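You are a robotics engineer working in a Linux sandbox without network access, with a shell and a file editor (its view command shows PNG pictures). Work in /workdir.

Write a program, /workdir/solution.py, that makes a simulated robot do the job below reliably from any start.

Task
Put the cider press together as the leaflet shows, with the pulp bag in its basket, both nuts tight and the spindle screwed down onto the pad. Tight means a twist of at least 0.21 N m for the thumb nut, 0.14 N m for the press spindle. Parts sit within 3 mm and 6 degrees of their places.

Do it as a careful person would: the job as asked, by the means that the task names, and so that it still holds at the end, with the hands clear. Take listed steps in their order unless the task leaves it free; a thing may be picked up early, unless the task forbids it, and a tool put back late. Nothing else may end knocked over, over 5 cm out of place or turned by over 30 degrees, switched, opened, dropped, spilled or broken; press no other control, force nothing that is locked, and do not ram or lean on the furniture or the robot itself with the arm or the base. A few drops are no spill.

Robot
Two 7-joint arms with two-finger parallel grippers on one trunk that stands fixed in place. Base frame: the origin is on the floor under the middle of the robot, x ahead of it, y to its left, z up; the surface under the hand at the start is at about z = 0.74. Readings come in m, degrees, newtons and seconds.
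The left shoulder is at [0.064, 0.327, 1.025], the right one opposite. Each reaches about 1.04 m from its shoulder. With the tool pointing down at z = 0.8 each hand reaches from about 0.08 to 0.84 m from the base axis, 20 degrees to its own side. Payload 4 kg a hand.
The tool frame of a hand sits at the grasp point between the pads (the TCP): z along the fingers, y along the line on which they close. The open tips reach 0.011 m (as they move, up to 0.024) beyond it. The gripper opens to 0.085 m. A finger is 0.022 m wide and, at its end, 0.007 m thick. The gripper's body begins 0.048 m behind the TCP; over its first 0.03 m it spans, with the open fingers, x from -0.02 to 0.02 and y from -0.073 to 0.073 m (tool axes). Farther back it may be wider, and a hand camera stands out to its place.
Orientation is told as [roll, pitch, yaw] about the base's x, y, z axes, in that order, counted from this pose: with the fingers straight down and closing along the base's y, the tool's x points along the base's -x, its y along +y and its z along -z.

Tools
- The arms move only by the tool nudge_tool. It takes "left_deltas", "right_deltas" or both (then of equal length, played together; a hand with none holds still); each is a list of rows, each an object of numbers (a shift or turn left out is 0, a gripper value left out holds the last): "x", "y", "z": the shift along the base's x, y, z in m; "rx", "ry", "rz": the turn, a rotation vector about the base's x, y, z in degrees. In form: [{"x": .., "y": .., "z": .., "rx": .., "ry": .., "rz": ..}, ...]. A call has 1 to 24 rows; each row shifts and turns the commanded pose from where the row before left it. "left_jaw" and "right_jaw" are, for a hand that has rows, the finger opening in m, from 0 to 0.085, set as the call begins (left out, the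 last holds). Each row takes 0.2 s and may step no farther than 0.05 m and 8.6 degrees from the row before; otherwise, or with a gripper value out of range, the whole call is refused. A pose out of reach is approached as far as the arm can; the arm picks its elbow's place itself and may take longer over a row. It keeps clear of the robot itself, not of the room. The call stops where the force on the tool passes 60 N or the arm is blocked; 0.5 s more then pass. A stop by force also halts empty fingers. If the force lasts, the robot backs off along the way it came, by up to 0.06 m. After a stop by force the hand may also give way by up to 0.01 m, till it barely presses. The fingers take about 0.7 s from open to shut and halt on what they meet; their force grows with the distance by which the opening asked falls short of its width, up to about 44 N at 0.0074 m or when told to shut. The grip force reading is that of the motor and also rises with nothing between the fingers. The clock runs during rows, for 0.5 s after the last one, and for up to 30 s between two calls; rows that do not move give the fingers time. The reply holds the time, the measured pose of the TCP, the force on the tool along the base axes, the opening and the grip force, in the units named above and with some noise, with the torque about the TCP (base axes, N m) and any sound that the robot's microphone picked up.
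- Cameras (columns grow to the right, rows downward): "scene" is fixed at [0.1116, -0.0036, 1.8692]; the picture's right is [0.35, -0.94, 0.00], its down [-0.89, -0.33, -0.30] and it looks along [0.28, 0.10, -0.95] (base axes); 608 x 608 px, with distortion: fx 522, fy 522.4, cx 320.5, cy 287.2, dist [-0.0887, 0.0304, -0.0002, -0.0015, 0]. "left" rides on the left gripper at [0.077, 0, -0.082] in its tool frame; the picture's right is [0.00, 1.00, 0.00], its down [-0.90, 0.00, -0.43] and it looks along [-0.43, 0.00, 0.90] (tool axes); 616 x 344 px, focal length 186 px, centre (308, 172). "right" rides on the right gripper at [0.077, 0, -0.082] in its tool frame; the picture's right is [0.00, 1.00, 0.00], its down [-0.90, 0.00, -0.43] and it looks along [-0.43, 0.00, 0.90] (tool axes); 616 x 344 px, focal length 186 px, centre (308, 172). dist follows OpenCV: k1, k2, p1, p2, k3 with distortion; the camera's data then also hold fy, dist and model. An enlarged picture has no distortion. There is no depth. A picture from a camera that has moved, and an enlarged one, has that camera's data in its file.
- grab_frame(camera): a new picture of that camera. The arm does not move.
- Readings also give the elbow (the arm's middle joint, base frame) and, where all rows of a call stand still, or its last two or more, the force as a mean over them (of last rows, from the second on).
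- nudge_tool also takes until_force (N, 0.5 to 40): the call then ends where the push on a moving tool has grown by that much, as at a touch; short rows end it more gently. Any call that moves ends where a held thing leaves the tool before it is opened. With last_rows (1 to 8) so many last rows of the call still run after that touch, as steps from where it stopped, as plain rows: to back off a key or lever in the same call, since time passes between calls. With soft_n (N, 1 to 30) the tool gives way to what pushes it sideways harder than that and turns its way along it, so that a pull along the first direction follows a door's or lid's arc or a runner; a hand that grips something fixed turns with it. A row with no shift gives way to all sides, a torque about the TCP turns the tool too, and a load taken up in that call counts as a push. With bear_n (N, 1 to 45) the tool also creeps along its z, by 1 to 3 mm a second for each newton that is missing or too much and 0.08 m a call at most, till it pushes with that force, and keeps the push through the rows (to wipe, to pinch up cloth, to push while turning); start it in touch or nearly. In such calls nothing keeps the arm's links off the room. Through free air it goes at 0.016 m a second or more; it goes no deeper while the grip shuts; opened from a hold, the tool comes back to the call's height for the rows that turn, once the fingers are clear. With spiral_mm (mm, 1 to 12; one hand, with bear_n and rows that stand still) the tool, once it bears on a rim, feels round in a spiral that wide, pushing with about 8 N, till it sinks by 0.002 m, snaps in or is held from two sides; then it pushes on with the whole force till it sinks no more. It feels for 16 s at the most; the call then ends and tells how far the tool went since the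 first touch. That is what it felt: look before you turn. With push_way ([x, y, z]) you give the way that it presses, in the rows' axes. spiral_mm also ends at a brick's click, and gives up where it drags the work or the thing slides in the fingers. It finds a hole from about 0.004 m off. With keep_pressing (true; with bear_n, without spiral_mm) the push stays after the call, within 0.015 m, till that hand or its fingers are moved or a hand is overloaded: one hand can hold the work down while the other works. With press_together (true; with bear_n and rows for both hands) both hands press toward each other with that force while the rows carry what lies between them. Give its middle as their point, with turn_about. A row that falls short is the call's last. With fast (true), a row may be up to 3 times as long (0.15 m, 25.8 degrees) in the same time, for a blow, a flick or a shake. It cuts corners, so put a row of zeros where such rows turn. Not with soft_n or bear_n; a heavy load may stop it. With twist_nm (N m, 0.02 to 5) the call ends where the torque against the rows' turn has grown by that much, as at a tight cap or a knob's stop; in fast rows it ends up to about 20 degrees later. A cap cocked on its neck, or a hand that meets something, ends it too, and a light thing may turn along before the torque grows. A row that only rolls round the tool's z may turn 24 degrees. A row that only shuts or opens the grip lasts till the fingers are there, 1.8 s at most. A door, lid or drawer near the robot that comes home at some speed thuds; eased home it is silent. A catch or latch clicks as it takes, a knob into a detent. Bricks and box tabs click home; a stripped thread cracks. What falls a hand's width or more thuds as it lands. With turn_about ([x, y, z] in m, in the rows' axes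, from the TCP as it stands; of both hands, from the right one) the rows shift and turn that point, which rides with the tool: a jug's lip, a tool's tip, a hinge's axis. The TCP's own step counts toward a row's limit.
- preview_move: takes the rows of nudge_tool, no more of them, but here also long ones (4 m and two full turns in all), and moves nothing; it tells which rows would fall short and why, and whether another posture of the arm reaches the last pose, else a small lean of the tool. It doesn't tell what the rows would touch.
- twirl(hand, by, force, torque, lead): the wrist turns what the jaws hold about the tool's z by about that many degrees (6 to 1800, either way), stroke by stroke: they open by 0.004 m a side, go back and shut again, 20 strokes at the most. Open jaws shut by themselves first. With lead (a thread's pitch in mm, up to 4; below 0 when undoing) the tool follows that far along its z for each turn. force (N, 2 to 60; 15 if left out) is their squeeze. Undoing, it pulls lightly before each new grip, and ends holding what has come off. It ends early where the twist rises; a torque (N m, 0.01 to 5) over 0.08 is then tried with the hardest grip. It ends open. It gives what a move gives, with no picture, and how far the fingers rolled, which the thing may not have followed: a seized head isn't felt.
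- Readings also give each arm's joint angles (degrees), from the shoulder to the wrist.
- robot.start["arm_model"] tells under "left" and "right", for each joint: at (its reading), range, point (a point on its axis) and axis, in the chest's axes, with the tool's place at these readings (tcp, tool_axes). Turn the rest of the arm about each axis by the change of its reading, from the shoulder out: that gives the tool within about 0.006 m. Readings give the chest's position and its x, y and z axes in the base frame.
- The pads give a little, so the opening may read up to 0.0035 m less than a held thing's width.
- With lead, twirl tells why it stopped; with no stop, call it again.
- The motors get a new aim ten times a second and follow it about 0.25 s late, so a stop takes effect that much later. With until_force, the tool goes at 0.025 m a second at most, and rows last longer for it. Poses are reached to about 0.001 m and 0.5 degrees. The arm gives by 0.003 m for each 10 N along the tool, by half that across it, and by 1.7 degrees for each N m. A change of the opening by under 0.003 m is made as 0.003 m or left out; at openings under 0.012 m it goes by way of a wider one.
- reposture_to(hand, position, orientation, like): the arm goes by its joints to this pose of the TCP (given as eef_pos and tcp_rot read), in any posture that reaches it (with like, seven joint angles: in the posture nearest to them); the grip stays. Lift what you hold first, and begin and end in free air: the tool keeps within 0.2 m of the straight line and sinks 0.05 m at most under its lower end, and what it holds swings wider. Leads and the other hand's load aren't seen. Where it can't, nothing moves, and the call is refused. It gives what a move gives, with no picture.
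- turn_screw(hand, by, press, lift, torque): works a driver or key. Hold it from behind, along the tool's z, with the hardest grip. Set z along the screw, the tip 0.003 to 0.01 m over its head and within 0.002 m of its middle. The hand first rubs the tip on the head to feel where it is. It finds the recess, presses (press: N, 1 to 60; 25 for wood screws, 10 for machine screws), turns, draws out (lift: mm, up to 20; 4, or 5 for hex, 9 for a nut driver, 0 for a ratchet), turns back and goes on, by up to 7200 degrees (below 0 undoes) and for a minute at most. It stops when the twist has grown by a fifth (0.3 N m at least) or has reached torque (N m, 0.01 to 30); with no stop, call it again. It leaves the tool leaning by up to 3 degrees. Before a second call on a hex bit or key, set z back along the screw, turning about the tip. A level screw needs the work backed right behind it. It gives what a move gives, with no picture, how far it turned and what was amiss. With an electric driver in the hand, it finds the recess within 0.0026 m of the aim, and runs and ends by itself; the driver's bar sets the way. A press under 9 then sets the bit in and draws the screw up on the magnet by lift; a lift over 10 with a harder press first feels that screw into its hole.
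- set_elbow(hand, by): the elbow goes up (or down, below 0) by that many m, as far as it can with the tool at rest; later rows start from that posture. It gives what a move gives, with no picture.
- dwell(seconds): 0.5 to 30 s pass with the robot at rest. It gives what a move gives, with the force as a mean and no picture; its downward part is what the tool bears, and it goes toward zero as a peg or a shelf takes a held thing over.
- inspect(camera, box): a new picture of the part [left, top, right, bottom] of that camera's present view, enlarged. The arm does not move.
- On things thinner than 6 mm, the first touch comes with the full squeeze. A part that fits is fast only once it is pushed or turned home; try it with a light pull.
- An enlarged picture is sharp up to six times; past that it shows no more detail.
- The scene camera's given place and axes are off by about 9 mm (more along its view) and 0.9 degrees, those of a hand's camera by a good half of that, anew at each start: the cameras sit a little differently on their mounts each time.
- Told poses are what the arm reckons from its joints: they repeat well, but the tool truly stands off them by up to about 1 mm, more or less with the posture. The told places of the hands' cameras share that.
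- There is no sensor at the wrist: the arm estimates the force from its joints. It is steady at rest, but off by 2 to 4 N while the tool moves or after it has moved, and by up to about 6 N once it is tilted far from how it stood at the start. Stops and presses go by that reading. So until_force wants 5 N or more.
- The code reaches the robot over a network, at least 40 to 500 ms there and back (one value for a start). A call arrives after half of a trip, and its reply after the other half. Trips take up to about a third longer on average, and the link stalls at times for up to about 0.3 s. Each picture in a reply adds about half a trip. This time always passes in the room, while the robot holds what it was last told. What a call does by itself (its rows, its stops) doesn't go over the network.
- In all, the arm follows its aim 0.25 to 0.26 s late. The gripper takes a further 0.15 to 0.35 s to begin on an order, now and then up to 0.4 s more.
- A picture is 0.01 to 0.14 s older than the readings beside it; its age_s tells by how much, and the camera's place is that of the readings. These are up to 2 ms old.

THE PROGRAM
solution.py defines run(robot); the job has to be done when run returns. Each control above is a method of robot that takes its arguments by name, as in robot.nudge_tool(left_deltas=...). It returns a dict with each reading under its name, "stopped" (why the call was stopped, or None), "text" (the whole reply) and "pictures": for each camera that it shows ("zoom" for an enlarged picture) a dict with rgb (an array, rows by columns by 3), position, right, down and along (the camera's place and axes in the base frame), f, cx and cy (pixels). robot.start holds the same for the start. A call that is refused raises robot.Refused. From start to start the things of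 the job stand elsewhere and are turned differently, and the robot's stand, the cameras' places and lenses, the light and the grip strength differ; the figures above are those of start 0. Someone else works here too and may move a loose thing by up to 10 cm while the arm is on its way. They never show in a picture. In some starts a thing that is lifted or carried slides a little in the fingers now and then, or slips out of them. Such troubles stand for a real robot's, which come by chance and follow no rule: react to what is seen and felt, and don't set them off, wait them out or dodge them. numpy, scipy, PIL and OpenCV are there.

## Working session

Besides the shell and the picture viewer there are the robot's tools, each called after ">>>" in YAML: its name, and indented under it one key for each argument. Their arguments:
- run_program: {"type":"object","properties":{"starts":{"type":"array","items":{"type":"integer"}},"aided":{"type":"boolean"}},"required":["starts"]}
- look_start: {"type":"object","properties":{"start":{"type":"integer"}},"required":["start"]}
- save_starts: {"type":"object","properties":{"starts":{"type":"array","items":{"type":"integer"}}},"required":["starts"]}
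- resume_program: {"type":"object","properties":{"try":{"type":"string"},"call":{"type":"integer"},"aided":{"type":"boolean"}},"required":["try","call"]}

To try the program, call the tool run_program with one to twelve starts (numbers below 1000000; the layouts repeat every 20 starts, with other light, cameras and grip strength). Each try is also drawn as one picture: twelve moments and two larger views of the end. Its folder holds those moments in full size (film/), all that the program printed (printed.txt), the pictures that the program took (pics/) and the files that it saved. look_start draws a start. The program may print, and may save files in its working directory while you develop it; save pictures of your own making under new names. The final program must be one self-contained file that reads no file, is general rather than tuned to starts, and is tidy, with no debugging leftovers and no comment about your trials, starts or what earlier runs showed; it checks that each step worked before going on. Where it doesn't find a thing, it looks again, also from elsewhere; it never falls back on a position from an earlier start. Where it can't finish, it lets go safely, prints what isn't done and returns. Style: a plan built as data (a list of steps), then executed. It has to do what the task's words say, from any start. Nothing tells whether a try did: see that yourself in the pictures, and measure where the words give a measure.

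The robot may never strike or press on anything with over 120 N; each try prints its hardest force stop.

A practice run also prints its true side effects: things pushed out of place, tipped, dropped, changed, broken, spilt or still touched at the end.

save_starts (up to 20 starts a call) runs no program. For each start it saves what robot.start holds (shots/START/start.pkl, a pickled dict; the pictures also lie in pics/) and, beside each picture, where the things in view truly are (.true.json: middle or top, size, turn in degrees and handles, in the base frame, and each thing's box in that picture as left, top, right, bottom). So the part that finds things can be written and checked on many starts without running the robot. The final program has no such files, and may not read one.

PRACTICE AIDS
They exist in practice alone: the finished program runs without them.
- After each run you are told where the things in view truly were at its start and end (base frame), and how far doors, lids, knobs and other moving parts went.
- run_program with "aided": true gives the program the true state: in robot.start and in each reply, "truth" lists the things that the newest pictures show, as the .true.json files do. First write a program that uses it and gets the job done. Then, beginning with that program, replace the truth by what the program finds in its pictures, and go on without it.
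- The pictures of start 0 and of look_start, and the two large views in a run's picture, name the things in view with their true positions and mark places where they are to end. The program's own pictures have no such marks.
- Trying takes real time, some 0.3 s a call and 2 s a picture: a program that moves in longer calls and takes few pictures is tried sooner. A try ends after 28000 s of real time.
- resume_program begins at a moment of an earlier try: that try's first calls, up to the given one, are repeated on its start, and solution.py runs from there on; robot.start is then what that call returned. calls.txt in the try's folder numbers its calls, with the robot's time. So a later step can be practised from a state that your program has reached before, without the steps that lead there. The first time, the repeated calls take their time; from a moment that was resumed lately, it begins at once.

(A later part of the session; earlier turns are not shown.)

```bash
cd /workdir && cat src/f_work.py
```

```text
# ---------------------------------------------------------------- the work

@dataclasses.dataclass
class Thread:
    """How a part is screwed home."""
    pitch: float                        # mm
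    length: float                       # how far above its seat the part begins to be screwed
    depth: float                        # how far the turning fingers reach down past the part's top
    torque: float                       # N m, at which the running down ends
    bar: bool = False                   # whether it has a bar to be tightened by
    stroke: float = 270                 # how far it is turned before it is first let go


@dataclasses.dataclass(eq=False)
class Place:
    """Where and how a thing is set down."""
    kind: Kind
    on: Kind                            # None for the table
    seat: np.ndarray                    # the thing's pose in the frame of what it goes on
    lead: float = 0.0                   # how far above the point of letting go the two first meet
    slack: float = 0.0035               # how much too high it may be let go
    lean: float = 17                    # how far the hand may lean there
    any_turn: bool = False
    search: bool = False                # whether the way in may be felt for in a spiral
    aims: tuple = ((0, 0),) * 3         # how far beside the place seen each try aims (tool axes)
    mark: Shape = None                  # what shows the place best, in the frame of the seat
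    stands: tuple = ((0.013, 0.011, -0.006), (0, 0, 0))     # from where the hand looks at it (tool axes)
    thread: Thread = None

    def viewpoints(self, tool):
        """The poses from which the hand looks at the place before it goes down to a tool pose."""
        return [raised(tool, self.lead + 0.015) @ frame(offset) for offset in self.stands]

    def entries(self, seat):
        """The poses in which a thing may be let go, for a seat in the base frame."""
        turns = [frame(yaw=yaw) for yaw in range(0, 360, 15)] if self.any_turn else self.kind.turns()
        return [raised(seat, self.thread.length if self.thread else 0.0) @ spin for spin in turns]


@dataclasses.dataclass
class Grasp:
    """An arm, its grip and tool pose for taking a thing, and the place to which that lets it go."""
    arm: Arm
    grip: Grip
    tool: np.ndarray
    place: Place


INVENTORY = [(BASE, 1), (LEAFLET, 1), (RACK, 1), (BEAM, 1), (RING, 1), (HOOP, 1), (PLATE, 1), (BAG, 1), (APPLE, 5),
             (NUT, 2), (PAD, 1), (SPINDLE, 1)]
STROKE = np.linspace(0, 0.06, 7)        # stations along which a thing is dragged free
YAWS = (0, 30, -30, 60, -60, 90, -90, 120, -120, 150, -150, 180)
RACK_HOLE = Place(SPINDLE, RACK, frame([0, 0.072, 0.006]), lead=0.021, slack=0.006, lean=60, any_turn=True, search=True,
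                  mark=Shape([], box((-9, 9), (-9, 9), (19, 20)), rectangle((-6.6, 6.6), (-6.6, 6.6), 21)),
                  stands=((0, 0.035, 0), (0, -0.03, 0)))


def on_table(kind, pose, any_turn=False):
    """A place where a thing is set down for the time being."""
    return Place(kind, None, pose, slack=0.012, lean=60, any_turn=any_turn)


def bite(tool, depth):
    """Where the middle of the tips goes from a point (tool axes), for their lowest corner to be so far below it."""
    sine, cosine = abs(tool[2, 0]), -tool[2, 2]
    along = (depth - 0.011 * sine) / cosine
    if along > 0.002 or sine < 0.5:
        return along * UP
    return np.array([math.copysign(0.011 - (depth - 0.002 * cosine) / sine, tool[2, 0]), 0, 0.002])


def gripping(grip, pose, floor, side, pitch):
    """The tool pose for a grip on a thing, with the tips above the floor; side is -1 for the hand turned round."""
    point = apply(pose, np.array(grip.point) / 1000)
    x, y, z = side * unit(np.cross(UP, pose[:3, 2]) if grip.turned and not level(pose) else pose[:3, :3] @ grip.across)
    depth = min(grip.depth / 1000, point[2] - floor - 0.0015 - abs(z) * (grip.opening / 2000 + 0.0075))
    tool = tool_pose([0, 0, 0], 0, pitch)
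    tool = tool @ frame(bite(tool, depth) + [grip.aside / 1000, 0, -reach_of_tips(grip.width / 1000)])
    return frame(point, turn([math.degrees(math.asin(z)), 0, 0]), math.degrees(math.atan2(-x, y))) @ tool


def unlikeness(a, b):
    """The difference of two poses, a degree counting as much as a millimetre."""
    return np.linalg.norm(rotvec(a[:3, :3] @ b[:3, :3].T)) + 1000 * apart(a, b)


def most_like(poses, pose):
    """That of the poses which is turned most nearly like a given one."""
    return min(poses, key=lambda other: np.linalg.norm(other[:3, :3] - pose[:3, :3]))


class Job:
    """The two arms at work on the press."""

    def __init__(self, robot):
        self.robot, self.scene = robot, Scene()
        self.arms = [Arm(robot, side, self.scene) for side in ("left", "right")]
        self.scans = itertools.cycle([(0.48, 90), (0.38, 120), (0.54, 60)])
        self.views, self.outline, self.failed_grasps = [], None, []

    def support(self, place):
        """The thing that a place is on, or None for the table."""
        return self.scene.of(place.on)[0] if place.on else None

    def seat(self, place):
        """The pose of a place in the base frame."""
        return self.support(place).pose @ place.seat if place.on else place.seat

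    def nearest_arms(self, thing):
        """The arms that may go to a thing, the nearer one first."""
        arms = [arm for arm in self.arms if arm.sign * thing.pose[1, 3] > -0.25]
        return sorted(arms, key=lambda arm: -arm.sign * thing.pose[1, 3])

    def make_room(self, arm):
        """Send the other arm aside."""
        for other in self.arms:
            if other is not arm and apart(other.aim, other.home) > 0.01:
                other.go_home()

    # ------------------------------------------------------------ looking

    def scan(self, arm, x, yaw):
        """Pictures of this arm's half of the table."""
        self.make_room(arm)
        views = []
        for y, pitch in ((0.49, -3), (0.27, -12), (0.04, -12)):
            pose = tool_pose([0, 0, 0], arm.sign * yaw, pitch)
            pose = shifted(pose, [x, arm.sign * y, 1.14] - apply(pose @ MOUNT, [0, 0, 0]))
            if arm.route(pose, 0.085):
                arm.travel(pose, 0.085)
                views.append(arm.picture((90, 0, 526, 244)))
        return views

    def calibrate(self, arm, views):
        """Find how the camera sits on the hand, from the finger pads and from views round the base."""
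        arm.mount[:], pads = np.eye(4), []
        for opening, window in ((0.085, (160, 160, 456, 325)), (0.06, (180, 165, 436, 308))):
            arm.jaws(opening)
            pads.append(arm.picture(window))
        mount_by_pads(pads)
        base = self.scene.search(BASE, views)
        if base is None:
            raise Setback("the press base is not to be seen")
        middle, round_views = apply(base, [0, 0, 0.05]), []
        for yaw in (30, 130, 215, 300):
            if arm.face(middle, 0.33, arm.bearing(base) + arm.sign * yaw):
                round_views.append(arm.picture(arm.window_on(apply(base, BASE.shape.corners() * [0.9, 0.9, 0.6]))))
        if len(round_views) < 2:
            raise Setback(f"the {arm.side} camera cannot get round the press base")
        base = mount_by_turns(round_views, [refine(BASE, base, [view], (), 12)[0] for view in round_views])
        if fit(BASE.shape, base, round_views + views[-1:], (3, 3, 1, 0, 0, 1), pad_views=pads,
               widths=(4, 3, 3, 2, 2, 1.5, 1.2, 1.2, 1.2))[1] < 0.45:
            raise Setback(f"the {arm.side} camera's views do not agree")
        arm.calibrated = True

    def survey(self):
        """Calibrate the cameras and find all that is on the table; each time from another viewpoint."""
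        scene, viewpoint = self.scene, next(self.scans)
        scene.things.clear()
        self.clear_hands()
        for arm in self.arms:
            views = self.scan(arm, *viewpoint)
            if not arm.calibrated:
                self.calibrate(arm, views)
            self.views += views
        for kind, count in INVENTORY:
            while len(scene.of(kind)) < count and scene.add(kind, self.views):
                pass
            if len(scene.of(kind)) < count and kind is not APPLE:
                raise Setback(f"no {kind.name} is to be seen")
        self.outline = cv2.convexHull(np.float32([t.pose[:2, 3] for t in scene.things if t.kind is not APPLE]))
        scene.surveyed = True

    def look_round(self, arm, thing, distance, radius):
        """Pictures of a thing and what is round it, from two sides, or three if it may have fallen."""
        self.make_room(arm)
        middle, views = middle_of(thing.kind, thing.pose), []
        middle[2] = middle[2] if thing.on else min(middle[2], TABLE + 0.05)
        square = middle + np.array([(-1, -1, 0), (-1, 1, 0), (1, -1, 0), (1, 1, 0)]) * radius
        for yaw, pitch in ((120, 0), (230, 0), (310, 12), (50, 12), (180, 12)):
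            heading = arm.bearing(thing.pose) + arm.sign * yaw
            if len(views) < 2 + thing.disturbed and arm.face(middle, distance, heading, pitch):
                views.append(arm.picture(arm.window_on(square)))
        return views

    def locate(self, thing, views):
        """Find a thing in these views, near where it was."""
        scene = self.scene
        root, *others = scene.supports(thing)
        pose = scene.search(root.kind, views, Grid.about(root.pose, 0.27), [root, *scene.carried_by(root)],
                            root.pose, root.disturbed)
        if pose is None:
            raise Missing(root)
        scene.move(root, pose)
        for other in others:
            self.relocate(other, views, 3)

    def relocate(self, thing, views, span):
        """Correct the pose of a thing that cannot be far off."""
        yaws = range(0, 180, 10) if thing.place and thing.kind is SPINDLE else (0,)
        pose, share = max((refine(thing.kind, thing.pose @ frame(yaw=yaw), views, self.scene.solids(thing), span)
                           for yaw in yaws), key=lambda found: found[1])
        if share < thing.kind.sure - 0.1 * (thing.kind is BAG):     # the basket hides most of the bag
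            raise Missing(thing)
        self.scene.move(thing, pose)

    def check_hold(self, arm, view):
        """See how the thing sits in the fingers: it may have slid down, tilted or rolled."""
        kind, pose, best = arm.held.kind, view.tool @ arm.hold, 0.0
        axes = frame(apply(view.tool, UP * (reach_of_tips(arm.opening) - arm.grip.depth / 2000)), yaw=yaw_of(view.tool))
        shifts, tilts, rolls = (starts if kind.play[k] > 1 else (0,) for k, starts in
                                ((0, (0, -2, 2)), (4, (0, -4, 4, -8, 8)), (5, range(-24, 25, 8))))
        for slide, shift, tilt, roll in itertools.product((0, 3, 6, 9, 12, -3), shifts, tilts, rolls):
            start = nudged(pose, axes, np.array([shift, 0, -slide, 0, tilt, 0])) @ frame(yaw=roll)
            found, share = fit(kind.shape, start, [view], kind.play, axes)
            change = inverse(axes) @ found @ inverse(pose) @ axes
            cost = np.abs(np.r_[1000 * change[:3, 3], rotvec(change[:3, :3])]) @ [0.015, 0, 0.004, 0.015, 0.025, 0.003]
            if share * (1 - cost) > best:
                arm.hold, best = inverse(view.tool) @ found, share * (1 - cost)

    # ------------------------------------------------------------ choosing

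    def landings(self, arm, thing, place, hold, opening):
        """Tool poses that bring a thing to its place, best first."""
        room = self.scene.room(thing)
        tools = [entry @ inverse(hold) for entry in place.entries(self.seat(place))]
        tools = [t for t in tools if t[2, 2] < 0 and lean_of(t) <= place.lean]
        tools = [t for t in tools if abs(t[2, 1]) < min(abs(other[2, 1]) for other in tools) + 0.1]
        wrist = -arm.sign * place.thread.stroke / 2 if place.thread else 20
        dots = np.concatenate([*hand_dots(opening), apply(hold, thing.kind.dots)])
        for tool in sorted(tools, key=lambda t: abs(arm.wrist_at(t) - wrist)):
            turns = swung(tool, tool @ hold, np.linspace(0, -place.thread.stroke, 7)) if place.thread else [tool]
            path = [room.above(viewpoint, dots) for viewpoint in place.viewpoints(tool)]
            path += [*turns, drawn_back(turns[-1]), raised(drawn_back(turns[-1]), 0.05)]
            if min(room.gap(room.near, pose, hand_dots(opening)[1]) for pose in path) > 0.004 and arm.reaches(path):
                yield tool

    def landing(self, arm, place):
        """The best tool pose that brings what the arm holds to a place, or None."""
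        tools = itertools.islice(self.landings(arm, arm.held, place, arm.hold, arm.grip.opening / 1000), 4)
        return min(tools, key=lambda tool: not arm.route(arm.above(raised(tool, place.lead + 0.015))), default=None)

    def approaches(self, arm, thing, near=None):
        """Grips and tool poses that have room at a thing, best first, each with a key that its turned likes share."""
        kind, room, options = thing.kind, self.scene.room(thing, thing.on), []
        turns, grips = kind.turns() if level(thing.pose) else [np.eye(4)], kind.rest_at(thing.pose).grips
        if thing.cramped:
            spares = grips if level(thing.pose) else [grip for rest in kind.rests for grip in rest.grips]
            grips = grips + [like for grip in spares for like in grip.likes()]
        floor = floor_under(kind, thing.pose)
        for (rank, grip), spin, side in itertools.product(enumerate(grips), turns, (1, -1)):
            height = apply(thing.pose @ spin, np.array(grip.point) / 1000)[2]
            for order, pitch in enumerate(grip.pitches):
                tool = gripping(grip, thing.pose @ spin, floor, side, pitch)
                failures = sum(unlikeness(tool, other) < 20 for other in self.failed_grasps)
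                cost = 60 * ((order + 1) // 2) + 10 * rank + abs(arm.wrist_at(tool) - 20) + 150 * failures
                cost += 300 * abs(tool[2, 1]) - 15000 * height * upright(thing.pose)
                if (near is not None or failures < 2) and abs(tool[2, 1]) < 0.72:
                    options.append((cost if near is None else unlikeness(tool, near), grip, tool, (rank, side, pitch)))
        options.sort(key=lambda option: option[0])
        return ((grip, tool, key) for _, grip, tool, key in options if room.admits(tool, grip.opening / 1000))

    def grasp_for(self, arm, thing, place, near=None):
        """The best way for this arm to take a thing and bring it to a place, or None; if given, near a tool pose."""
        lands = {}
        for grip, tool, key in self.approaches(arm, thing, near):
            if key not in lands:
                hold = inverse(tool) @ thing.pose
                lands[key] = any(True for _ in self.landings(arm, thing, place, hold, grip.opening / 1000))
            if lands[key] and arm.reaches([raised(tool, 0.06), tool]):
                return Grasp(arm, grip, tool, place)
< truncated lines 272-356 >
...-0.004), 0.0) for pose in stroke):
                yield from ((arm, stroke) for arm in self.nearest_arms(thing)
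                            if arm.reaches([arm.above(stroke[0], 0.0), *stroke]))

    # ------------------------------------------------------------ handling

    def take(self, thing, place):
        """Pick a thing up; gives the grasp, which tells where it goes."""
        grasp = self.choose(thing, place)
        for _ in range(4):
            arm, opening, before = grasp.arm, grasp.grip.opening / 1000, thing.pose
            self.failed_grasps.append(grasp.tool)
            self.make_room(arm)
            if thing.on or upright(thing.pose) and not thing.disturbed:
                arm.travel(arm.above(raised(grasp.tool, grasp.grip.depth / 1000 + 0.04), opening), opening)
                self.locate(thing, [arm.picture()])
            else:
                self.locate(thing, self.look_round(arm, thing, 0.22, 0.03 + thing.kind.shape.high.max() * 0.6))
            if apart(before, thing.pose) < 0.012:
                grasp = self.grasp_for(arm, thing, grasp.place, grasp.tool)
                if grasp:
                    self.close_on(thing, grasp)
                    return grasp
            grasp = self.choose(thing, place)
        raise Setback(f"the {thing.kind.name} does not keep still")

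    def close_on(self, thing, grasp):
        """Go down to a thing, grip it and lift it."""
        arm, grip, tool = grasp.arm, grasp.grip, grasp.tool
        mouth = shifted(tool, unit(UP - tool[2, 1] * tool[:3, 1]) * (grip.depth / 1000 + 0.008))
        if apart(arm.aim, mouth) > 0.015 or np.linalg.norm(arm.error(mouth)[1]) > 6:
            arm.travel(arm.above(mouth, grip.opening / 1000), grip.opening / 1000)
        arm.glide(at_height(mouth, arm.aim[2, 3]), grip.opening / 1000)
        touched = arm.feel(mouth, step=0.005) or arm.feel(tool)
        if touched and arm.pose[2, 3] - tool[2, 3] > 0.0025:
            arm.rise(0.02)
            raise Setback(f"the fingers met something on their way to the {thing.kind.name}")
        arm.settle(raised(tool, 0.001 * touched))
        arm.jaws(0.0)
        if abs(arm.opening + 0.001 - grip.width / 1000) > 0.004:
            arm.jaws(grip.opening / 1000)
            arm.rise(0.02)
            raise Missing(thing)
        hold = inverse(arm.pose) @ thing.pose
        hold[1, 3] -= apply(inverse(arm.pose) @ tool, [0, 0, 0])[1]
        arm.held, arm.hold, arm.grip, arm.held_width = thing, hold, grip, arm.opening
        thing.beds, thing.drags = ((thing.on, thing.pose),), ()
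        thing.held, thing.disturbed, thing.cramped, thing.on, thing.arm = True, True, False, None, arm
        self.failed_grasps.clear()
        arm.rise(0.03)

    def line_up(self, arm, place, tool):
        """Hold the thing over its place and look at both; gives the corrected pose for the tool."""
        thing, supports = arm.held, self.scene.supports(self.support(place))
        sights = [(t.kind.shape, t.pose) for t in supports] + [(place.mark, self.seat(place))] * bool(place.mark)
        pictures = []
        for viewpoint in place.viewpoints(tool):
            arm.travel(arm.above(viewpoint))
            pictures.append([arm.look_at(*sight) for sight in [(thing.kind.shape, thing.pose), *sights]])
        (first, second), *views = zip(*pictures)
        self.check_hold(arm, second.shared_with(first))
        for support, its_views in zip(supports, views):
            self.relocate(support, its_views, 5)
        seat = self.seat(place)
        if place.mark:
            seen = sweep(place.mark, seat, views[-1], (3, 3, 0, 0, 0, 0))
            seen, share = fit(place.mark, seen, views[-1], (2, 2, 0, 0, 0, 0 if place.any_turn else 1))
            seat = seen if share > 0.4 else seat
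        return most_like([entry @ inverse(arm.hold) for entry in place.entries(seat)], tool)

    def lower(self, arm, place, tool, search):
        """Bring the held thing down to where it is let go; True if it got there."""
        arm.glide(at_height(tool, arm.aim[2, 3]))
        mouth = raised(tool, place.lead + 0.005)
        if not arm.feel(mouth, step=0.005):
            arm.settle(mouth)
            arm.feel(raised(arm.aim, -place.lead - 0.011), force=10, step=0.0025)
        if search and 0.001 < arm.pose[2, 3] - tool[2, 3] < place.lead + 0.003:
            arm.play([arm.aim] * 2, bear_n=10, spiral_mm=3, push_way=[0, 0, -1])
            arm.aim = arm.pose
        return -0.008 < arm.pose[2, 3] - tool[2, 3] < place.slack

    def catch_thread(self, arm, place):
        """Turn the held thing under a light push; True if it then holds against a pull."""
        thing = arm.held
        top = thing.kind.shape.high * UP
        axis, tops = frame(apply(thing.pose, top)), [apply(thing.pose, top)]
        for _ in range(3):
            arm.play(swung(arm.aim, axis, np.linspace(0, -place.thread.stroke / 3, 13)[1:]), bear_n=5)
            arm.aim = at_height(arm.aim, arm.pose[2, 3])
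            tops.append(apply(thing.pose, top))
        caught = frame(np.r_[np.mean(tops, 0)[:2], thing.pose[2, 3]], yaw=yaw_of(thing.pose))
        arm.glide(raised(arm.aim, 0.002))
        if not arm.feel(raised(arm.aim, place.lead + 0.006), force=7, step=0.001):
            return False
        thing.pose = caught
        return True

    def let_go(self, arm, on=None):
        """Open the fingers and take the hand off a thing."""
        thing, arm.held = arm.held, None
        thing.held, thing.on = False, on
        if not level(thing.pose):
            thing.pose = lying(thing.kind, thing.pose)
        arm.jaws(arm.grip.opening / 1000)
        if apart(arm.aim, drawn_back(arm.aim)):
            arm.glide(drawn_back(arm.aim), step=0.01)
        arm.rise(arm.grip.depth / 1000 + 0.035)

    def put(self, arm, place):
        """Set the held thing down at a place."""
        thing, tool = arm.held, self.landing(arm, place)
        if tool is None:
            raise Setback(f"the {thing.kind.name} cannot be brought to its place like this")
        thing.beds += ((self.support(place), tool @ arm.hold),) * bool(place.on)
        for attempt, (x, y) in enumerate(place.aims):
            tool = self.line_up(arm, place, tool)
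            if self.lower(arm, place, tool @ frame([x, y, 0]), place.search and attempt > 0):
                if not place.thread or self.catch_thread(arm, place):
                    return self.let_go(arm, self.support(place))
            arm.rise(0.01)
        raise Setback(f"the {thing.kind.name} does not go into its place")

    def fetch(self, thing, place):
        """Get a thing into a hand in such a way that it can go to its place; gives that arm."""
        for arm in self.arms:
            if arm.held is thing:
                return arm
        for _ in range(5):
            grasp = self.take(thing, place)
            if grasp.place is place:
                return grasp.arm
            self.put(grasp.arm, grasp.place)
            grasp.arm.go_home()
        raise Setback(f"the {thing.kind.name} cannot be taken the right way")

    def sits(self, thing, place, views):
        """Whether these views show a thing where it belongs."""
        blockers = self.scene.solids(thing)
        seat = most_like(place.entries(self.seat(place)), thing.pose)
        thing.pose, share = refine(thing.kind, seat, views, blockers, 4)
        askew, its_share = tipped(thing.kind, thing.pose, views, blockers)
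        if share < 0.35 and its_share < 0.28:
            raise Missing(thing)
        if its_share > share and (lean_of(askew) > 3 or askew[2, 3] - seat[2, 3] > 0.003):
            thing.pose = askew
            return False
        return apart(thing.pose, seat) < 0.003

    def touch_top(self, arm, thing, yaw):
        """Feel with shut fingers how high a thing stands."""
        tool = tool_pose(apply(thing.pose, thing.kind.shape.high * UP) + UP * reach_of_tips(0), yaw)
        arm.travel(arm.above(raised(tool, 0.012), 0.0), 0.0)
        if not arm.feel(raised(tool, -0.012), force=6, step=0.002):
            raise Missing(thing)
        thing.pose = raised(thing.pose, arm.pose[2, 3] - tool[2, 3])
        arm.glide(raised(arm.aim, 0.008))

    # ------------------------------------------------------------ the steps

    def fit_part(self, place):
        """Bring a part to its place, or onto the start of its thread, unless it has fallen into place."""
        loose = [t for t in self.scene.of(place.kind) if t.place is None]
        thing = min(loose, key=lambda t: (t.arm is None, apart(t.pose, self.seat(place))))
        there = thing.on is self.support(place)
        if not (there and (place.thread or self.sits(thing, place, self.look_round(thing.arm, thing, 0.22, 0.08)))):
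            arm = self.fetch(thing, place)
            self.put(arm, place)
            if not (place.thread or self.sits(thing, place, [arm.look_at(thing.kind.shape, thing.pose)])):
                raise Setback(f"the {thing.kind.name} does not sit right")
        thing.place = place

    def tighten(self, place):
        """Run a part down its thread, till it is felt to be down and has twice resisted the twist."""
        if not any(t.place is place for t in self.scene.things):
            self.fit_part(place)
        thing, thread = next(t for t in self.scene.things if t.place is place), place.thread
        arm, grip, resisted = thing.arm, thing.kind.grip, False
        yaw = arm.bearing(thing.pose) + 260
        self.make_room(arm)
        for _ in range(12):
            self.touch_top(arm, thing, yaw)
            height = thing.pose[2, 3] - self.seat(place)[2, 3]
            top = apply(thing.pose, thing.kind.shape.high * UP)
            tool = tool_pose(top + UP * (reach_of_tips(grip.width / 1000) - thread.depth), yaw)
            arm.jaws(grip.opening / 1000)
            if height < -0.0025 or arm.feel(tool):
                raise Missing(thing)
            arm.settle(tool)
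            down, again = height < 0.002, resisted
            if down and thread.bar:
                resisted = arm.crank()
            elif down and again:
                resisted = arm.wrench()
            else:
                resisted = arm.twirl(thread)
                thing.pose = raised(thing.pose, arm.pose[2, 3] - tool[2, 3])
            arm.jaws(max(arm.opening, grip.opening / 1000))
            arm.glide(at_height(arm.aim, tool[2, 3] + thread.depth + 0.012))
            if down and again and resisted:
                return arm.rise(0.02)
        raise Setback(f"the {thing.kind.name} does not get tight")

    def clear_hands(self):
        """Send both arms aside."""
        for arm in self.arms:
            arm.go_home()

    # ------------------------------------------------------------ setbacks

    def seek(self, thing):
        """Look for a thing that is not where it was: on what it stood on, round about, then all over the table."""
        scene = self.scene
        root, *others = scene.supports(thing)
        arms = [arm for arm in self.arms if arm.held] or self.nearest_arms(root)
        but, fallen = [root, *scene.carried_by(root)], root.disturbed
        views = self.look_round(arms[0], root, 0.36, 0.22)
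        pose = scene.search(root.kind, views, Grid.about(root.pose, 0.3), but, root.pose if others else None, fallen)
        if pose is None:
            viewpoint = next(self.scans)
            views = [view for arm in arms[::-1] for view in self.scan(arm, *viewpoint)]
            pose = scene.search(root.kind, views, but=but, fallen=fallen)
        if pose is None:
            root.disturbed = bool(root.kind.grip)
            raise Missing(root)
        scene.move(root, pose)
        for other in others:
            try:
                self.relocate(other, self.look_round(arms[0], other, 0.22, 0.08), 8)
            except Missing:
                if other.place and not other.place.thread:
                    raise
                other.on, other.place, other.disturbed = None, None, True
                return self.seek(other)

    def drag(self, thing):
        """Draw a thing into the open under the shut fingers, if there is a way to."""
        for arm, stroke in itertools.islice(self.drags(thing), 1):
            thing.drags += (unit((stroke[-1] - stroke[0])[:3, 3]),)
            self.make_room(arm)
            arm.travel(arm.above(raised(stroke[0], 0.03), 0.0), 0.0)
            thing.disturbed = True
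            arm.feel(raised(stroke[0], -0.004), force=6, step=0.003)
            end = at_height(stroke[-1], arm.aim[2, 3])
            arm.play(between(arm.aim, end, step=0.004), bear_n=5, push_way=[0, 0, -1])
            arm.aim = arm.pose
            arm.rise(0.04)

    def park(self, arm):
        """Set down what the arm holds, so that it can be taken anew."""
        thing = arm.held
        spots = [on_table(thing.kind, pose) for rest in thing.kind.upsets for pose in self.spots(thing, rest, arm)]
        for place in spots + self.stand_ups(thing, arm):
            if self.landing(arm, place) is not None:
                return self.put(arm, place)

    def recover(self, setback):
        """Get back to a state from which a step can be tried again."""
        if isinstance(setback, Dropped):
            thing = setback.thing
            beds = [bed for bed in thing.beds if apart(bed[1], thing.pose) < 0.025]
            thing.on, thing.pose = beds[0] if beds else (None, thing.pose)
            thing.arm.jaws(thing.arm.grip.opening / 1000)
        for arm in self.arms:
            arm.aim = arm.pose
            arm.rise()
        if isinstance(setback, Awkward):
            if setback.thing.cramped and not setback.thing.on:
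                self.drag(setback.thing)
            setback.thing.cramped = True
        if isinstance(setback, Missing):
            return self.seek(setback.thing)
        for arm in self.arms:
            if arm.held:
                self.park(arm)

    def perform(self, step):
        """Do a step, trying again after setbacks."""
        setback, patience = None, 5.0
        while patience > 0:
            try:
                if setback:
                    self.recover(setback)
                return step.action(self, *step.details)
            except (Setback, self.robot.Refused) as new:
                setback = new
                patience -= getattr(setback, "cost", Setback.cost)
                print(f"{step.text}: {setback}")
        raise setback

    def give_up(self):
        """Put down what the hands hold and take them away."""
        for arm in self.arms:
            with contextlib.suppress(Setback, self.robot.Refused):
                if arm.held:
                    self.recover(None)
            with contextlib.suppress(Setback, self.robot.Refused):
                if arm.held:
                    arm.feel(at_height(arm.aim, TABLE))
                    self.let_go(arm)
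            with contextlib.suppress(Setback, self.robot.Refused):
                arm.go_home()
```

```bash
cd /workdir && cat src/e_arm.py; cat src/g_plan.py src/z_main.py
```

```text
# ---------------------------------------------------------------- arms

FIRM_TWIST = 0.3                        # N m, well above what the task calls tight


class Setback(Exception):
    """A step did not go as it should; it may be tried again."""
    cost = 1.0                          # how much of a step's patience it uses up


class Missing(Setback):
    """A thing has to be looked for again."""
    complaint = "is not where it should be"

    def __init__(self, thing):
        super().__init__(f"the {thing.kind.name} {self.complaint}")
        self.thing = thing


class Dropped(Missing):
    complaint, cost = "slipped out of the fingers", 0.4


class Awkward(Missing):
    complaint, cost = "cannot be taken as it lies", 0.6


def tool_pose(position, yaw, pitch=0.0):
    """The tool pointing down, its fingers swung away from its camera by pitch, then turned by yaw."""
    return frame(position, turn([0, -pitch, 0]) @ TOOL_DOWN, yaw)


def drawn_back(tool):
    """Where a hand goes after letting go, before it rises: one that leans far must back away."""
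    return shifted(tool, -0.04 * unit(tool[:3, 2] * [1, 1, 0.3])) if lean_of(tool) > 30 else tool


def swung(tool, axis, yaws):
    """A tool pose turned by these angles about the vertical through another pose."""
    return [frame(axis[:3, 3], yaw=yaw) @ frame(-axis[:3, 3]) @ tool for yaw in yaws]


def spin_of(start, goal):
    """The turn about the vertical from one pose to another."""
    change = Rotation.from_matrix(goal[:3, :3] @ start[:3, :3].T).as_quat()
    return wrap(2 * math.degrees(math.atan2(change[2], change[3])))


def between(start, goal, laps=0, step=0.04, angle=8.0):
    """Poses from start to goal on a straight line, with so many extra turns about the vertical."""
    spin = spin_of(start, goal) + 360 * laps
    swing = rotvec(turn([0, 0, -spin]) @ goal[:3, :3] @ start[:3, :3].T)
    shift = goal[:3, 3] - start[:3, 3]
    count = max(1, math.ceil(np.linalg.norm(shift) / step), math.ceil(math.hypot(spin, *swing) / angle))
    return [frame(start[:3, 3] + shift * s, turn(swing * s) @ start[:3, :3], spin * s)
            for s in np.arange(1, count + 1) / count]


class Linkage:
    """The joints of one arm."""

    def __init__(self, model, chest):
        self.zero, self.limits = np.array(model["at"]), np.array(model["range"]) + [2, -2]
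        self.limits[3, 0] = 12          # with a straight elbow the arm follows a path badly
        self.limits[4] = -130, 130      # beyond this the wrist has flipped over
        self.easy = self.limits + np.outer((5, 5, 5, 2, 60, 3, 20), (1, -1))
        self.easy[5, 0] = -30           # bent back farther, the wrist tends to flip on its way out
        self.points = apply(chest, model["point"])
        self.axes = unit(np.array(model["axis"]) @ chest[:3, :3].T)
        self.tool = chest @ frame(model["tcp"], Rotation.from_matrix(np.array(model["tool_axes"]).T).as_matrix())
        self.wrist = apply(inverse(self.tool), self.points[5])
        bent = [self.forward(np.r_[self.zero[:3], elbow, self.zero[4:]])[1] for elbow in self.easy[3, ::-1]]
        self.span = [np.linalg.norm(points[5] - points[1]) for points in bent]

    def spans(self, pose):
        """Whether the wrist of a tool pose is neither too near the shoulder nor too far from it."""
        return self.span[0] < np.linalg.norm(apply(pose, self.wrist) - self.points[1]) < self.span[1]

    def forward(self, joints):
        """Tool pose, and the joints' points and axes."""
        chain, points, axes = np.eye(4), [], []
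        for point, axis, spin in zip(self.points, self.axes, turn(self.axes * (joints - self.zero)[:, None])):
            points.append(apply(chain, point))
            axes.append(chain[:3, :3] @ axis)
            chain = chain @ frame(point - spin @ point, spin)
        return chain @ self.tool, np.array(points), np.array(axes)

    def solve(self, goal, joints, swivel=None, rounds=12):
        """Joints near the given ones that reach the goal, or None; swivel sets the third joint."""
        joints = np.array(joints, float)
        for _ in range(rounds):
            pose, points, axes = self.forward(joints)
            error = np.r_[goal[:3, 3] - pose[:3, 3], 0.3 * np.radians(rotvec(goal[:3, :3] @ pose[:3, :3].T))]
            jacobian = np.r_[np.cross(axes, pose[:3, 3] - points).T, 0.3 * axes.T]
            if swivel is not None:
                error = np.r_[error, 0.1 * math.radians(swivel - joints[2])]
                jacobian = np.r_[jacobian, 0.1 * np.eye(7)[2:3]]
            if np.linalg.norm(error) < 1e-3:
                return joints
            change = jacobian.T @ np.linalg.solve(jacobian @ jacobian.T + 1e-4 * np.eye(len(error)), error)
            joints += np.degrees(change * min(1.0, 0.5 / np.abs(change).max()))
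        return None

    def follows(self, path, joints, limits, room):
        """Whether the arm can go along a path within these limits, its elbow and forearm clear of the room."""
        for pose in path:
            joints = self.solve(pose, joints)
            if joints is None or (joints < limits[:, 0]).any() or (joints > limits[:, 1]).any():
                return False
            points = self.forward(joints)[1]
            forearm = np.linspace(points[3], points[5], 6)
            if abs(points[3, 1]) > room.fence - 0.08 or room.gap(room.vast, np.eye(4), forearm) < 0.06:
                return False
        return True


class Arm:
    """One arm with its hand and camera."""

    def __init__(self, robot, side, scene):
        self.robot, self.side, self.scene = robot, side, scene
        self.sign = 1 if side == "left" else -1
        start = robot.start
        chest = frame(start["chest position"], np.array(start["chest axes"]).T)
        self.linkage = Linkage(start["arm_model"][side], chest)
        self.shoulder = self.linkage.points[1]
        self.home = tool_pose([0.42, 0.45 * self.sign, 1.08], 90 * self.sign)
        self.home_joints = self.linkage.solve(self.home, [-35, 12, -25, 88, 5, 80, 100], -25, 60)
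        self.mount, self.calibrated = np.eye(4), False
        self.offset = start[side + "_eef_pos"] - View(start["pictures"][side], self.mount, 0.085).tool[:3, 3]
        self.held, self.hold, self.grip, self.held_width = None, None, None, 0.0
        self.note(start)
        self.aim = self.pose

    def note(self, reply):
        """Take in the readings of a reply."""
        def reading(name):
            return np.array(reply[f"{self.side}_{name}"])
        rotation = Rotation.from_euler("xyz", reading("tcp_rot"), degrees=True).as_matrix() @ TOOL_DOWN
        self.pose = frame(reading("eef_pos") - self.offset, rotation)
        self.joints, self.opening = reading("joint angles"), float(reading("gripper_width"))
        self.reply = reply
        if self.held:
            self.held.pose = self.pose @ self.hold
            if self.opening < self.held_width - 0.004:
                lost, self.held = self.held, None
                lost.held = False
                self.aim = self.pose
                raise Dropped(lost)

    def error(self, goal):
        """The shift (m) and the turn (degrees) that are missing to a pose."""
        return goal[:3, 3] - self.pose[:3, 3], rotvec(goal[:3, :3] @ self.pose[:3, :3].T)

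    def play(self, path, opening=None, **options):
        """Run along these poses; False if the arm was stopped or fell short."""
        if opening is not None and not self.held:
            options[self.side + "_jaw"] = float(opening)
        for first in range(0, len(path), 24):
            rows = []
            for pose in path[first:first + 24]:
                step = np.r_[pose[:3, 3] - self.aim[:3, 3], rotvec(pose[:3, :3] @ self.aim[:3, :3].T)]
                rows.append(dict(zip(("x", "y", "z", "rx", "ry", "rz"), step.tolist())))
                self.aim = pose
            self.note(self.robot.nudge_tool(**{self.side + "_deltas": rows}, **options))
            shift, spin = self.error(self.aim)
            if self.reply["stopped"] or np.linalg.norm(shift) > 0.012 or np.linalg.norm(spin) > 4:
                self.aim = self.pose
                return False
        return True

    def glide(self, goal, opening=None, step=0.02):
        """Go straight to a pose through free air."""
        if not self.play(between(self.aim, goal, step=step), opening):
            raise Setback(f"the {self.side} arm was held up")

    def settle(self, goal):
        """Take out what is left of the error to a pose."""
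        for count in range(4):
            shift, spin = self.error(goal)
            slack = 1 + count / 3
            if np.linalg.norm(shift * [1, 1, 0.4]) < 0.0004 * slack and np.linalg.norm(spin) < 0.35 * slack:
                return
            self.glide(frame(self.aim[:3, 3] + 0.8 * shift, turn(0.8 * spin) @ self.aim[:3, :3]))

    def feel(self, goal, force=8, step=0.004, **options):
        """Go straight toward a pose until something is touched; True if something was."""
        return not self.play(between(self.aim, goal, step=step), until_force=force, **options)

    def jaws(self, opening):
        """Open or shut the fingers while the hand stays."""
        self.play([self.aim], opening)

    def twirl(self, thread):
        """Turn what stands between the fingers down its thread, two turns at the most; True if it resists."""
        self.note(self.robot.twirl(hand=self.side, by=720, force=15, torque=thread.torque, lead=thread.pitch))
        self.aim = self.pose
        return bool(self.reply["stopped"])

    def twist(self, angle):
        """Turn the hand slowly, by this angle at the most; True if it meets a firm twist."""
        self.play([self.aim @ frame(yaw=yaw) for yaw in range(2, angle + 1, 2)], twist_nm=FIRM_TWIST)
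        return "torque grew" in (self.reply["stopped"] or "")

    def wrench(self):
        """Turn what stands between the fingers a little with the hardest grip; True if it resists."""
        self.jaws(0.0)
        return self.twist(48)

    def crank(self):
        """Go down beside a spindle's bar and push it round with open fingers; True if it resists."""
        top = self.aim
        for yaw in (0, -75):
            self.glide(top @ frame(yaw=yaw), 0.052)
            if not self.feel(raised(self.aim, -0.016)):
                resisted = self.twist(192)
                clear = self.aim @ frame(yaw=-10)
                self.play(between(self.aim, clear))     # ends early where the bar springs off a finger
                self.glide(clear)
                return resisted
            self.glide(at_height(self.aim, top[2, 3]))
        return False

    def dots(self, opening):
        """Points on the hand and on what it holds."""
        load = [apply(self.hold, self.held.kind.dots)] if self.held else []
        return np.concatenate([*hand_dots(round(opening, 3)), *load])

    def route(self, goal, opening=0.0):
        """A path to a pose over all that is in the way, or None; what the hand holds is kept low."""
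        start, room = self.aim, self.scene.room()
        dots = self.dots(self.opening if self.held else max(self.opening, opening))
        ends = np.array([start[2, 3], goal[2, 3]])
        wrist = self.joints[6] + self.wrist_turn(start, goal)
        for laps in (n for n in (0, 1, -1) if abs(wrist - 360 * self.sign * n) < 200):
            across = [start, *between(start, goal, laps, 0.03)]
            least = maximum_filter1d([room.least_height(pose, dots) for pose in across], 3)
            least[[0, -1]] = np.maximum(least[[0, -1]], ends)
            slopes = 0.035 * np.abs(np.arange(len(across)) - np.arange(len(across))[:, None])
            floors = [ends.min(), np.linspace(*ends, len(across)), ends.max() + 0.05, ends.max() + 0.12]
            for floor in floors if self.held else floors[1:] + floors[:1]:
                heights = (np.maximum(least, floor) - slopes).max(1)
                over = [at_height(pose, z) for pose, z in zip(across, heights)]
                path = (between(start, over[0], step=0.025) * bool(heights[0] > ends[0]) + over[1:]
                        + between(over[-1], goal, step=0.025) * bool(heights[-1] > ends[1]))
                if self.linkage.follows(path, self.joints, self.linkage.limits, room):
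                    return path
        return None

    def wrist_turn(self, start, goal):
        """About how far the last joint turns on the short way from one pose to another."""
        return self.sign * (wrap(self.bearing(goal) - self.bearing(start)) - spin_of(start, goal))

    def wrist_at(self, pose):
        """About where the last joint stands at a pose."""
        return wrap(self.home_joints[6] + self.wrist_turn(self.home, pose))

    def reaches(self, path):
        """Whether the arm can follow these poses in its usual posture, with room to spare."""
        if not all(map(self.linkage.spans, path)):
            return False
        laps = round(((self.home_joints[6] - self.wrist_at(path[0])) * self.sign - spin_of(self.home, path[0])) / 360)
        joints = self.home_joints
        for pose in between(self.home, path[0], laps, 0.15, 30):
            joints = self.linkage.solve(pose, joints)
            if joints is None:
                return False
        return self.linkage.follows(path, joints, self.linkage.easy, self.scene.room())

    def bearing(self, pose):
        """The direction from the shoulder to a pose."""
        return math.degrees(math.atan2(*(pose[:3, 3] - self.shoulder)[1::-1]))

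    def travel(self, goal, opening=None):
        """Go to a pose, clear of the things on the table."""
        self.tuck_in()
        path = self.route(goal, opening or 0.0)
        if path is None:
            self.go_home()
            path = self.route(goal, opening or 0.0)
        if path is None:
            raise Setback(f"the {self.side} arm finds no way")
        if not self.play(path, opening):
            raise Setback(f"the {self.side} arm was held up")

    def rise(self, least=0.0):
        """Lift the hand straight up, clear of what is round it."""
        self.play(between(self.aim, self.above(raised(self.aim, least)), step=0.015))
        if np.linalg.norm(self.error(self.aim)[0]) > 0.0013:
            self.aim = self.pose

    def above(self, pose, opening=None):
        """A pose, raised till the hand is well clear there."""
        return self.scene.room().above(pose, self.dots(self.opening if opening is None else opening))

    def tuck_in(self):
        """Swing the elbow up if it has strayed far out to the side."""
        for _ in range(3):
            if abs(self.reply[self.side + "_elbow"][1]) > self.scene.fence - 0.08:
                self.note(self.robot.set_elbow(hand=self.side, by=0.07))

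    def go_home(self):
        """Go aside, and into the usual posture."""
        self.tuck_in()
        lifted = at_height(self.aim, max(self.aim[2, 3], self.home[2, 3]))
        self.play(self.route(self.home) or between(self.aim, lifted, step=0.025))
        count = math.ceil((np.abs(self.joints - self.home_joints).max() - 12) / 50)
        for joints in np.linspace(self.joints, self.home_joints, count + 1)[1:]:
            pose = self.linkage.forward(joints)[0]
            position = at_height(pose, max(pose[2, 3], self.home[2, 3]))[:3, 3] + self.offset
            angles = Rotation.from_matrix(pose[:3, :3] @ TOOL_DOWN).as_euler("xyz", degrees=True)
            self.note(self.robot.reposture_to(hand=self.side, position=position.tolist(), orientation=angles.tolist(),
                                              like=joints.tolist()))
            self.aim = self.pose
            if self.reply["stopped"]:
                raise Setback(f"the {self.side} arm was held up")

    def window_on(self, points):
        """The part of the camera's view that holds these points."""
        local = apply(inverse(self.pose @ MOUNT @ self.mount), points)
        pixels = (local[:, :2] / local[:, 2:].clip(0.01) * FOCAL + FULL_VIEW / 2).clip(0, FULL_VIEW)
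        half = FULL_VIEW / 2 * ((np.ptp(pixels, axis=0) + 20) / FULL_VIEW).max().clip(1 / 5, 1)
        middle = ((pixels.min(0) + pixels.max(0)) / 2).clip(half, FULL_VIEW - half)
        return [*(middle - half), *(middle + half)]

    def picture(self, window=(0, 0, *FULL_VIEW)):
        """A picture of a part of the camera's view."""
        reply = self.robot.inspect(camera=self.side, box=[round(edge) for edge in window])
        load = [(self.held.kind.shape, self.hold)] if self.held else []
        return View(reply["pictures"]["zoom"], self.mount, self.opening, load)

    def look_at(self, shape, pose):
        """A close picture of a shape, with room for it to be a little off."""
        corners = apply(pose, shape.corners())
        return self.picture(self.window_on(np.concatenate([corners + shift for shift in (0.005, -0.005)])))

    def face(self, point, distance, yaw, best_pitch=0):
        """Bring the camera to look at a point; False if it cannot get there."""
        for pitch in dict.fromkeys((best_pitch, 0, 12, 24, -12, -24, 36, -36)):
            pose = tool_pose([0, 0, 0], yaw, pitch)
            pose = shifted(pose, point - apply(pose @ MOUNT, turn([12, 0, 0]) @ UP * distance))
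            if self.above(pose, 0.085)[2, 3] <= pose[2, 3] + 0.002 and self.route(pose, 0.085):
                self.travel(pose, 0.085)
                return True
        return False

# ---------------------------------------------------------------- the plan

@dataclasses.dataclass
class Step:
    """One line of the plan: a method of Job and what it is given."""
    text: str
    action: callable
    details: tuple = ()


def fitting(text, kind, on, seat, **options):
    """The step that sets a part down at its place."""
    return Step(text, Job.fit_part, (Place(kind, on, seat, **options),))


def screwing(name, kind, on, seat, **options):
    """The two steps that screw a part home."""
    details = (Place(kind, on, seat, lean=9, any_turn=True, **options),)
    return Step(f"start {name} on its thread", Job.fit_part, details), Step(f"tighten {name}", Job.tighten, details)


ROUND_ABOUT = ((0, 0), (0.0015, 0), (-0.0015, 0), (0, 0.0013), (0, -0.0013))
POCKETS = [frame(yaw=22.5 + 45 * k) @ frame([0.054, 0, 0.004], yaw=90) for k in range(8)]
ON_STUD = dict(lead=0.003, slack=0.005, search=True, mark=studs_shape([0], 0, 10),
               stands=((-0.02, 0.012, 0), (-0.014, -0.004, 0)),
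               thread=Thread(pitch=1.25, length=0.0075, depth=0.0105, torque=0.4))
PLAN = [
    Step("find the parts", Job.survey),
    fitting("set the pocket ring round the boss", RING, BASE, frame([0, 0, 0.036]), lead=0.006, search=True),
    *[fitting(f"stand stave {number} in its pocket", STAVE, RING, pocket, lead=0.02, slack=0.006, aims=ROUND_ABOUT)
      for number, pocket in enumerate(POCKETS, 1)],
    fitting("set the top hoop on the staves", HOOP, RING, frame([0, 0, 0.078]), lead=0.018, slack=0.009),
    fitting("put the pulp bag in the basket", BAG, BASE, frame([0, 0, 0.042]), lead=0.09, slack=0.005),
    fitting("lay the pressing plate on the bag", PLATE, BASE, frame([0, 0, 0.108]), lead=0.03),
    fitting("set the pressure pad on the plate", PAD, PLATE, frame([0, 0, 0.024]), lead=0.007, aims=ROUND_ABOUT),
    fitting("lay the cross beam over the studs", BEAM, BASE, frame([0, 0, 0.156]), lead=0.025, search=True,
            mark=studs_shape([-POST, POST], 2, 26), stands=((0.025, 0.045, 0), (0.015, -0.045, 0))),
    *screwing("the first thumb nut", NUT, BEAM, frame([POST / 1000, 0, 0.016]), **ON_STUD),
    *screwing("the second thumb nut", NUT, BEAM, frame([-POST / 1000, 0, 0.016]), **ON_STUD),
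    *screwing("the spindle", SPINDLE, BEAM, frame([0, 0, -0.0078]), lead=0.006, slack=0.005, aims=ROUND_ABOUT,
              thread=Thread(pitch=4, length=0.0178, depth=0.0048, torque=0.2, bar=True)),
    Step("take the hands away", Job.clear_hands),
]

def run(robot):
    """Carry out the plan; where a step cannot be done, let go safely and tell what is left."""
    job = Job(robot)
    for done, step in enumerate(PLAN):
        try:
            job.perform(step)
        except Exception as reason:
            print(f"Stopped: {reason}. Not done: " + "; ".join(step.text for step in PLAN[done:]))
            return job.give_up()
    print("The press is put together.")
```

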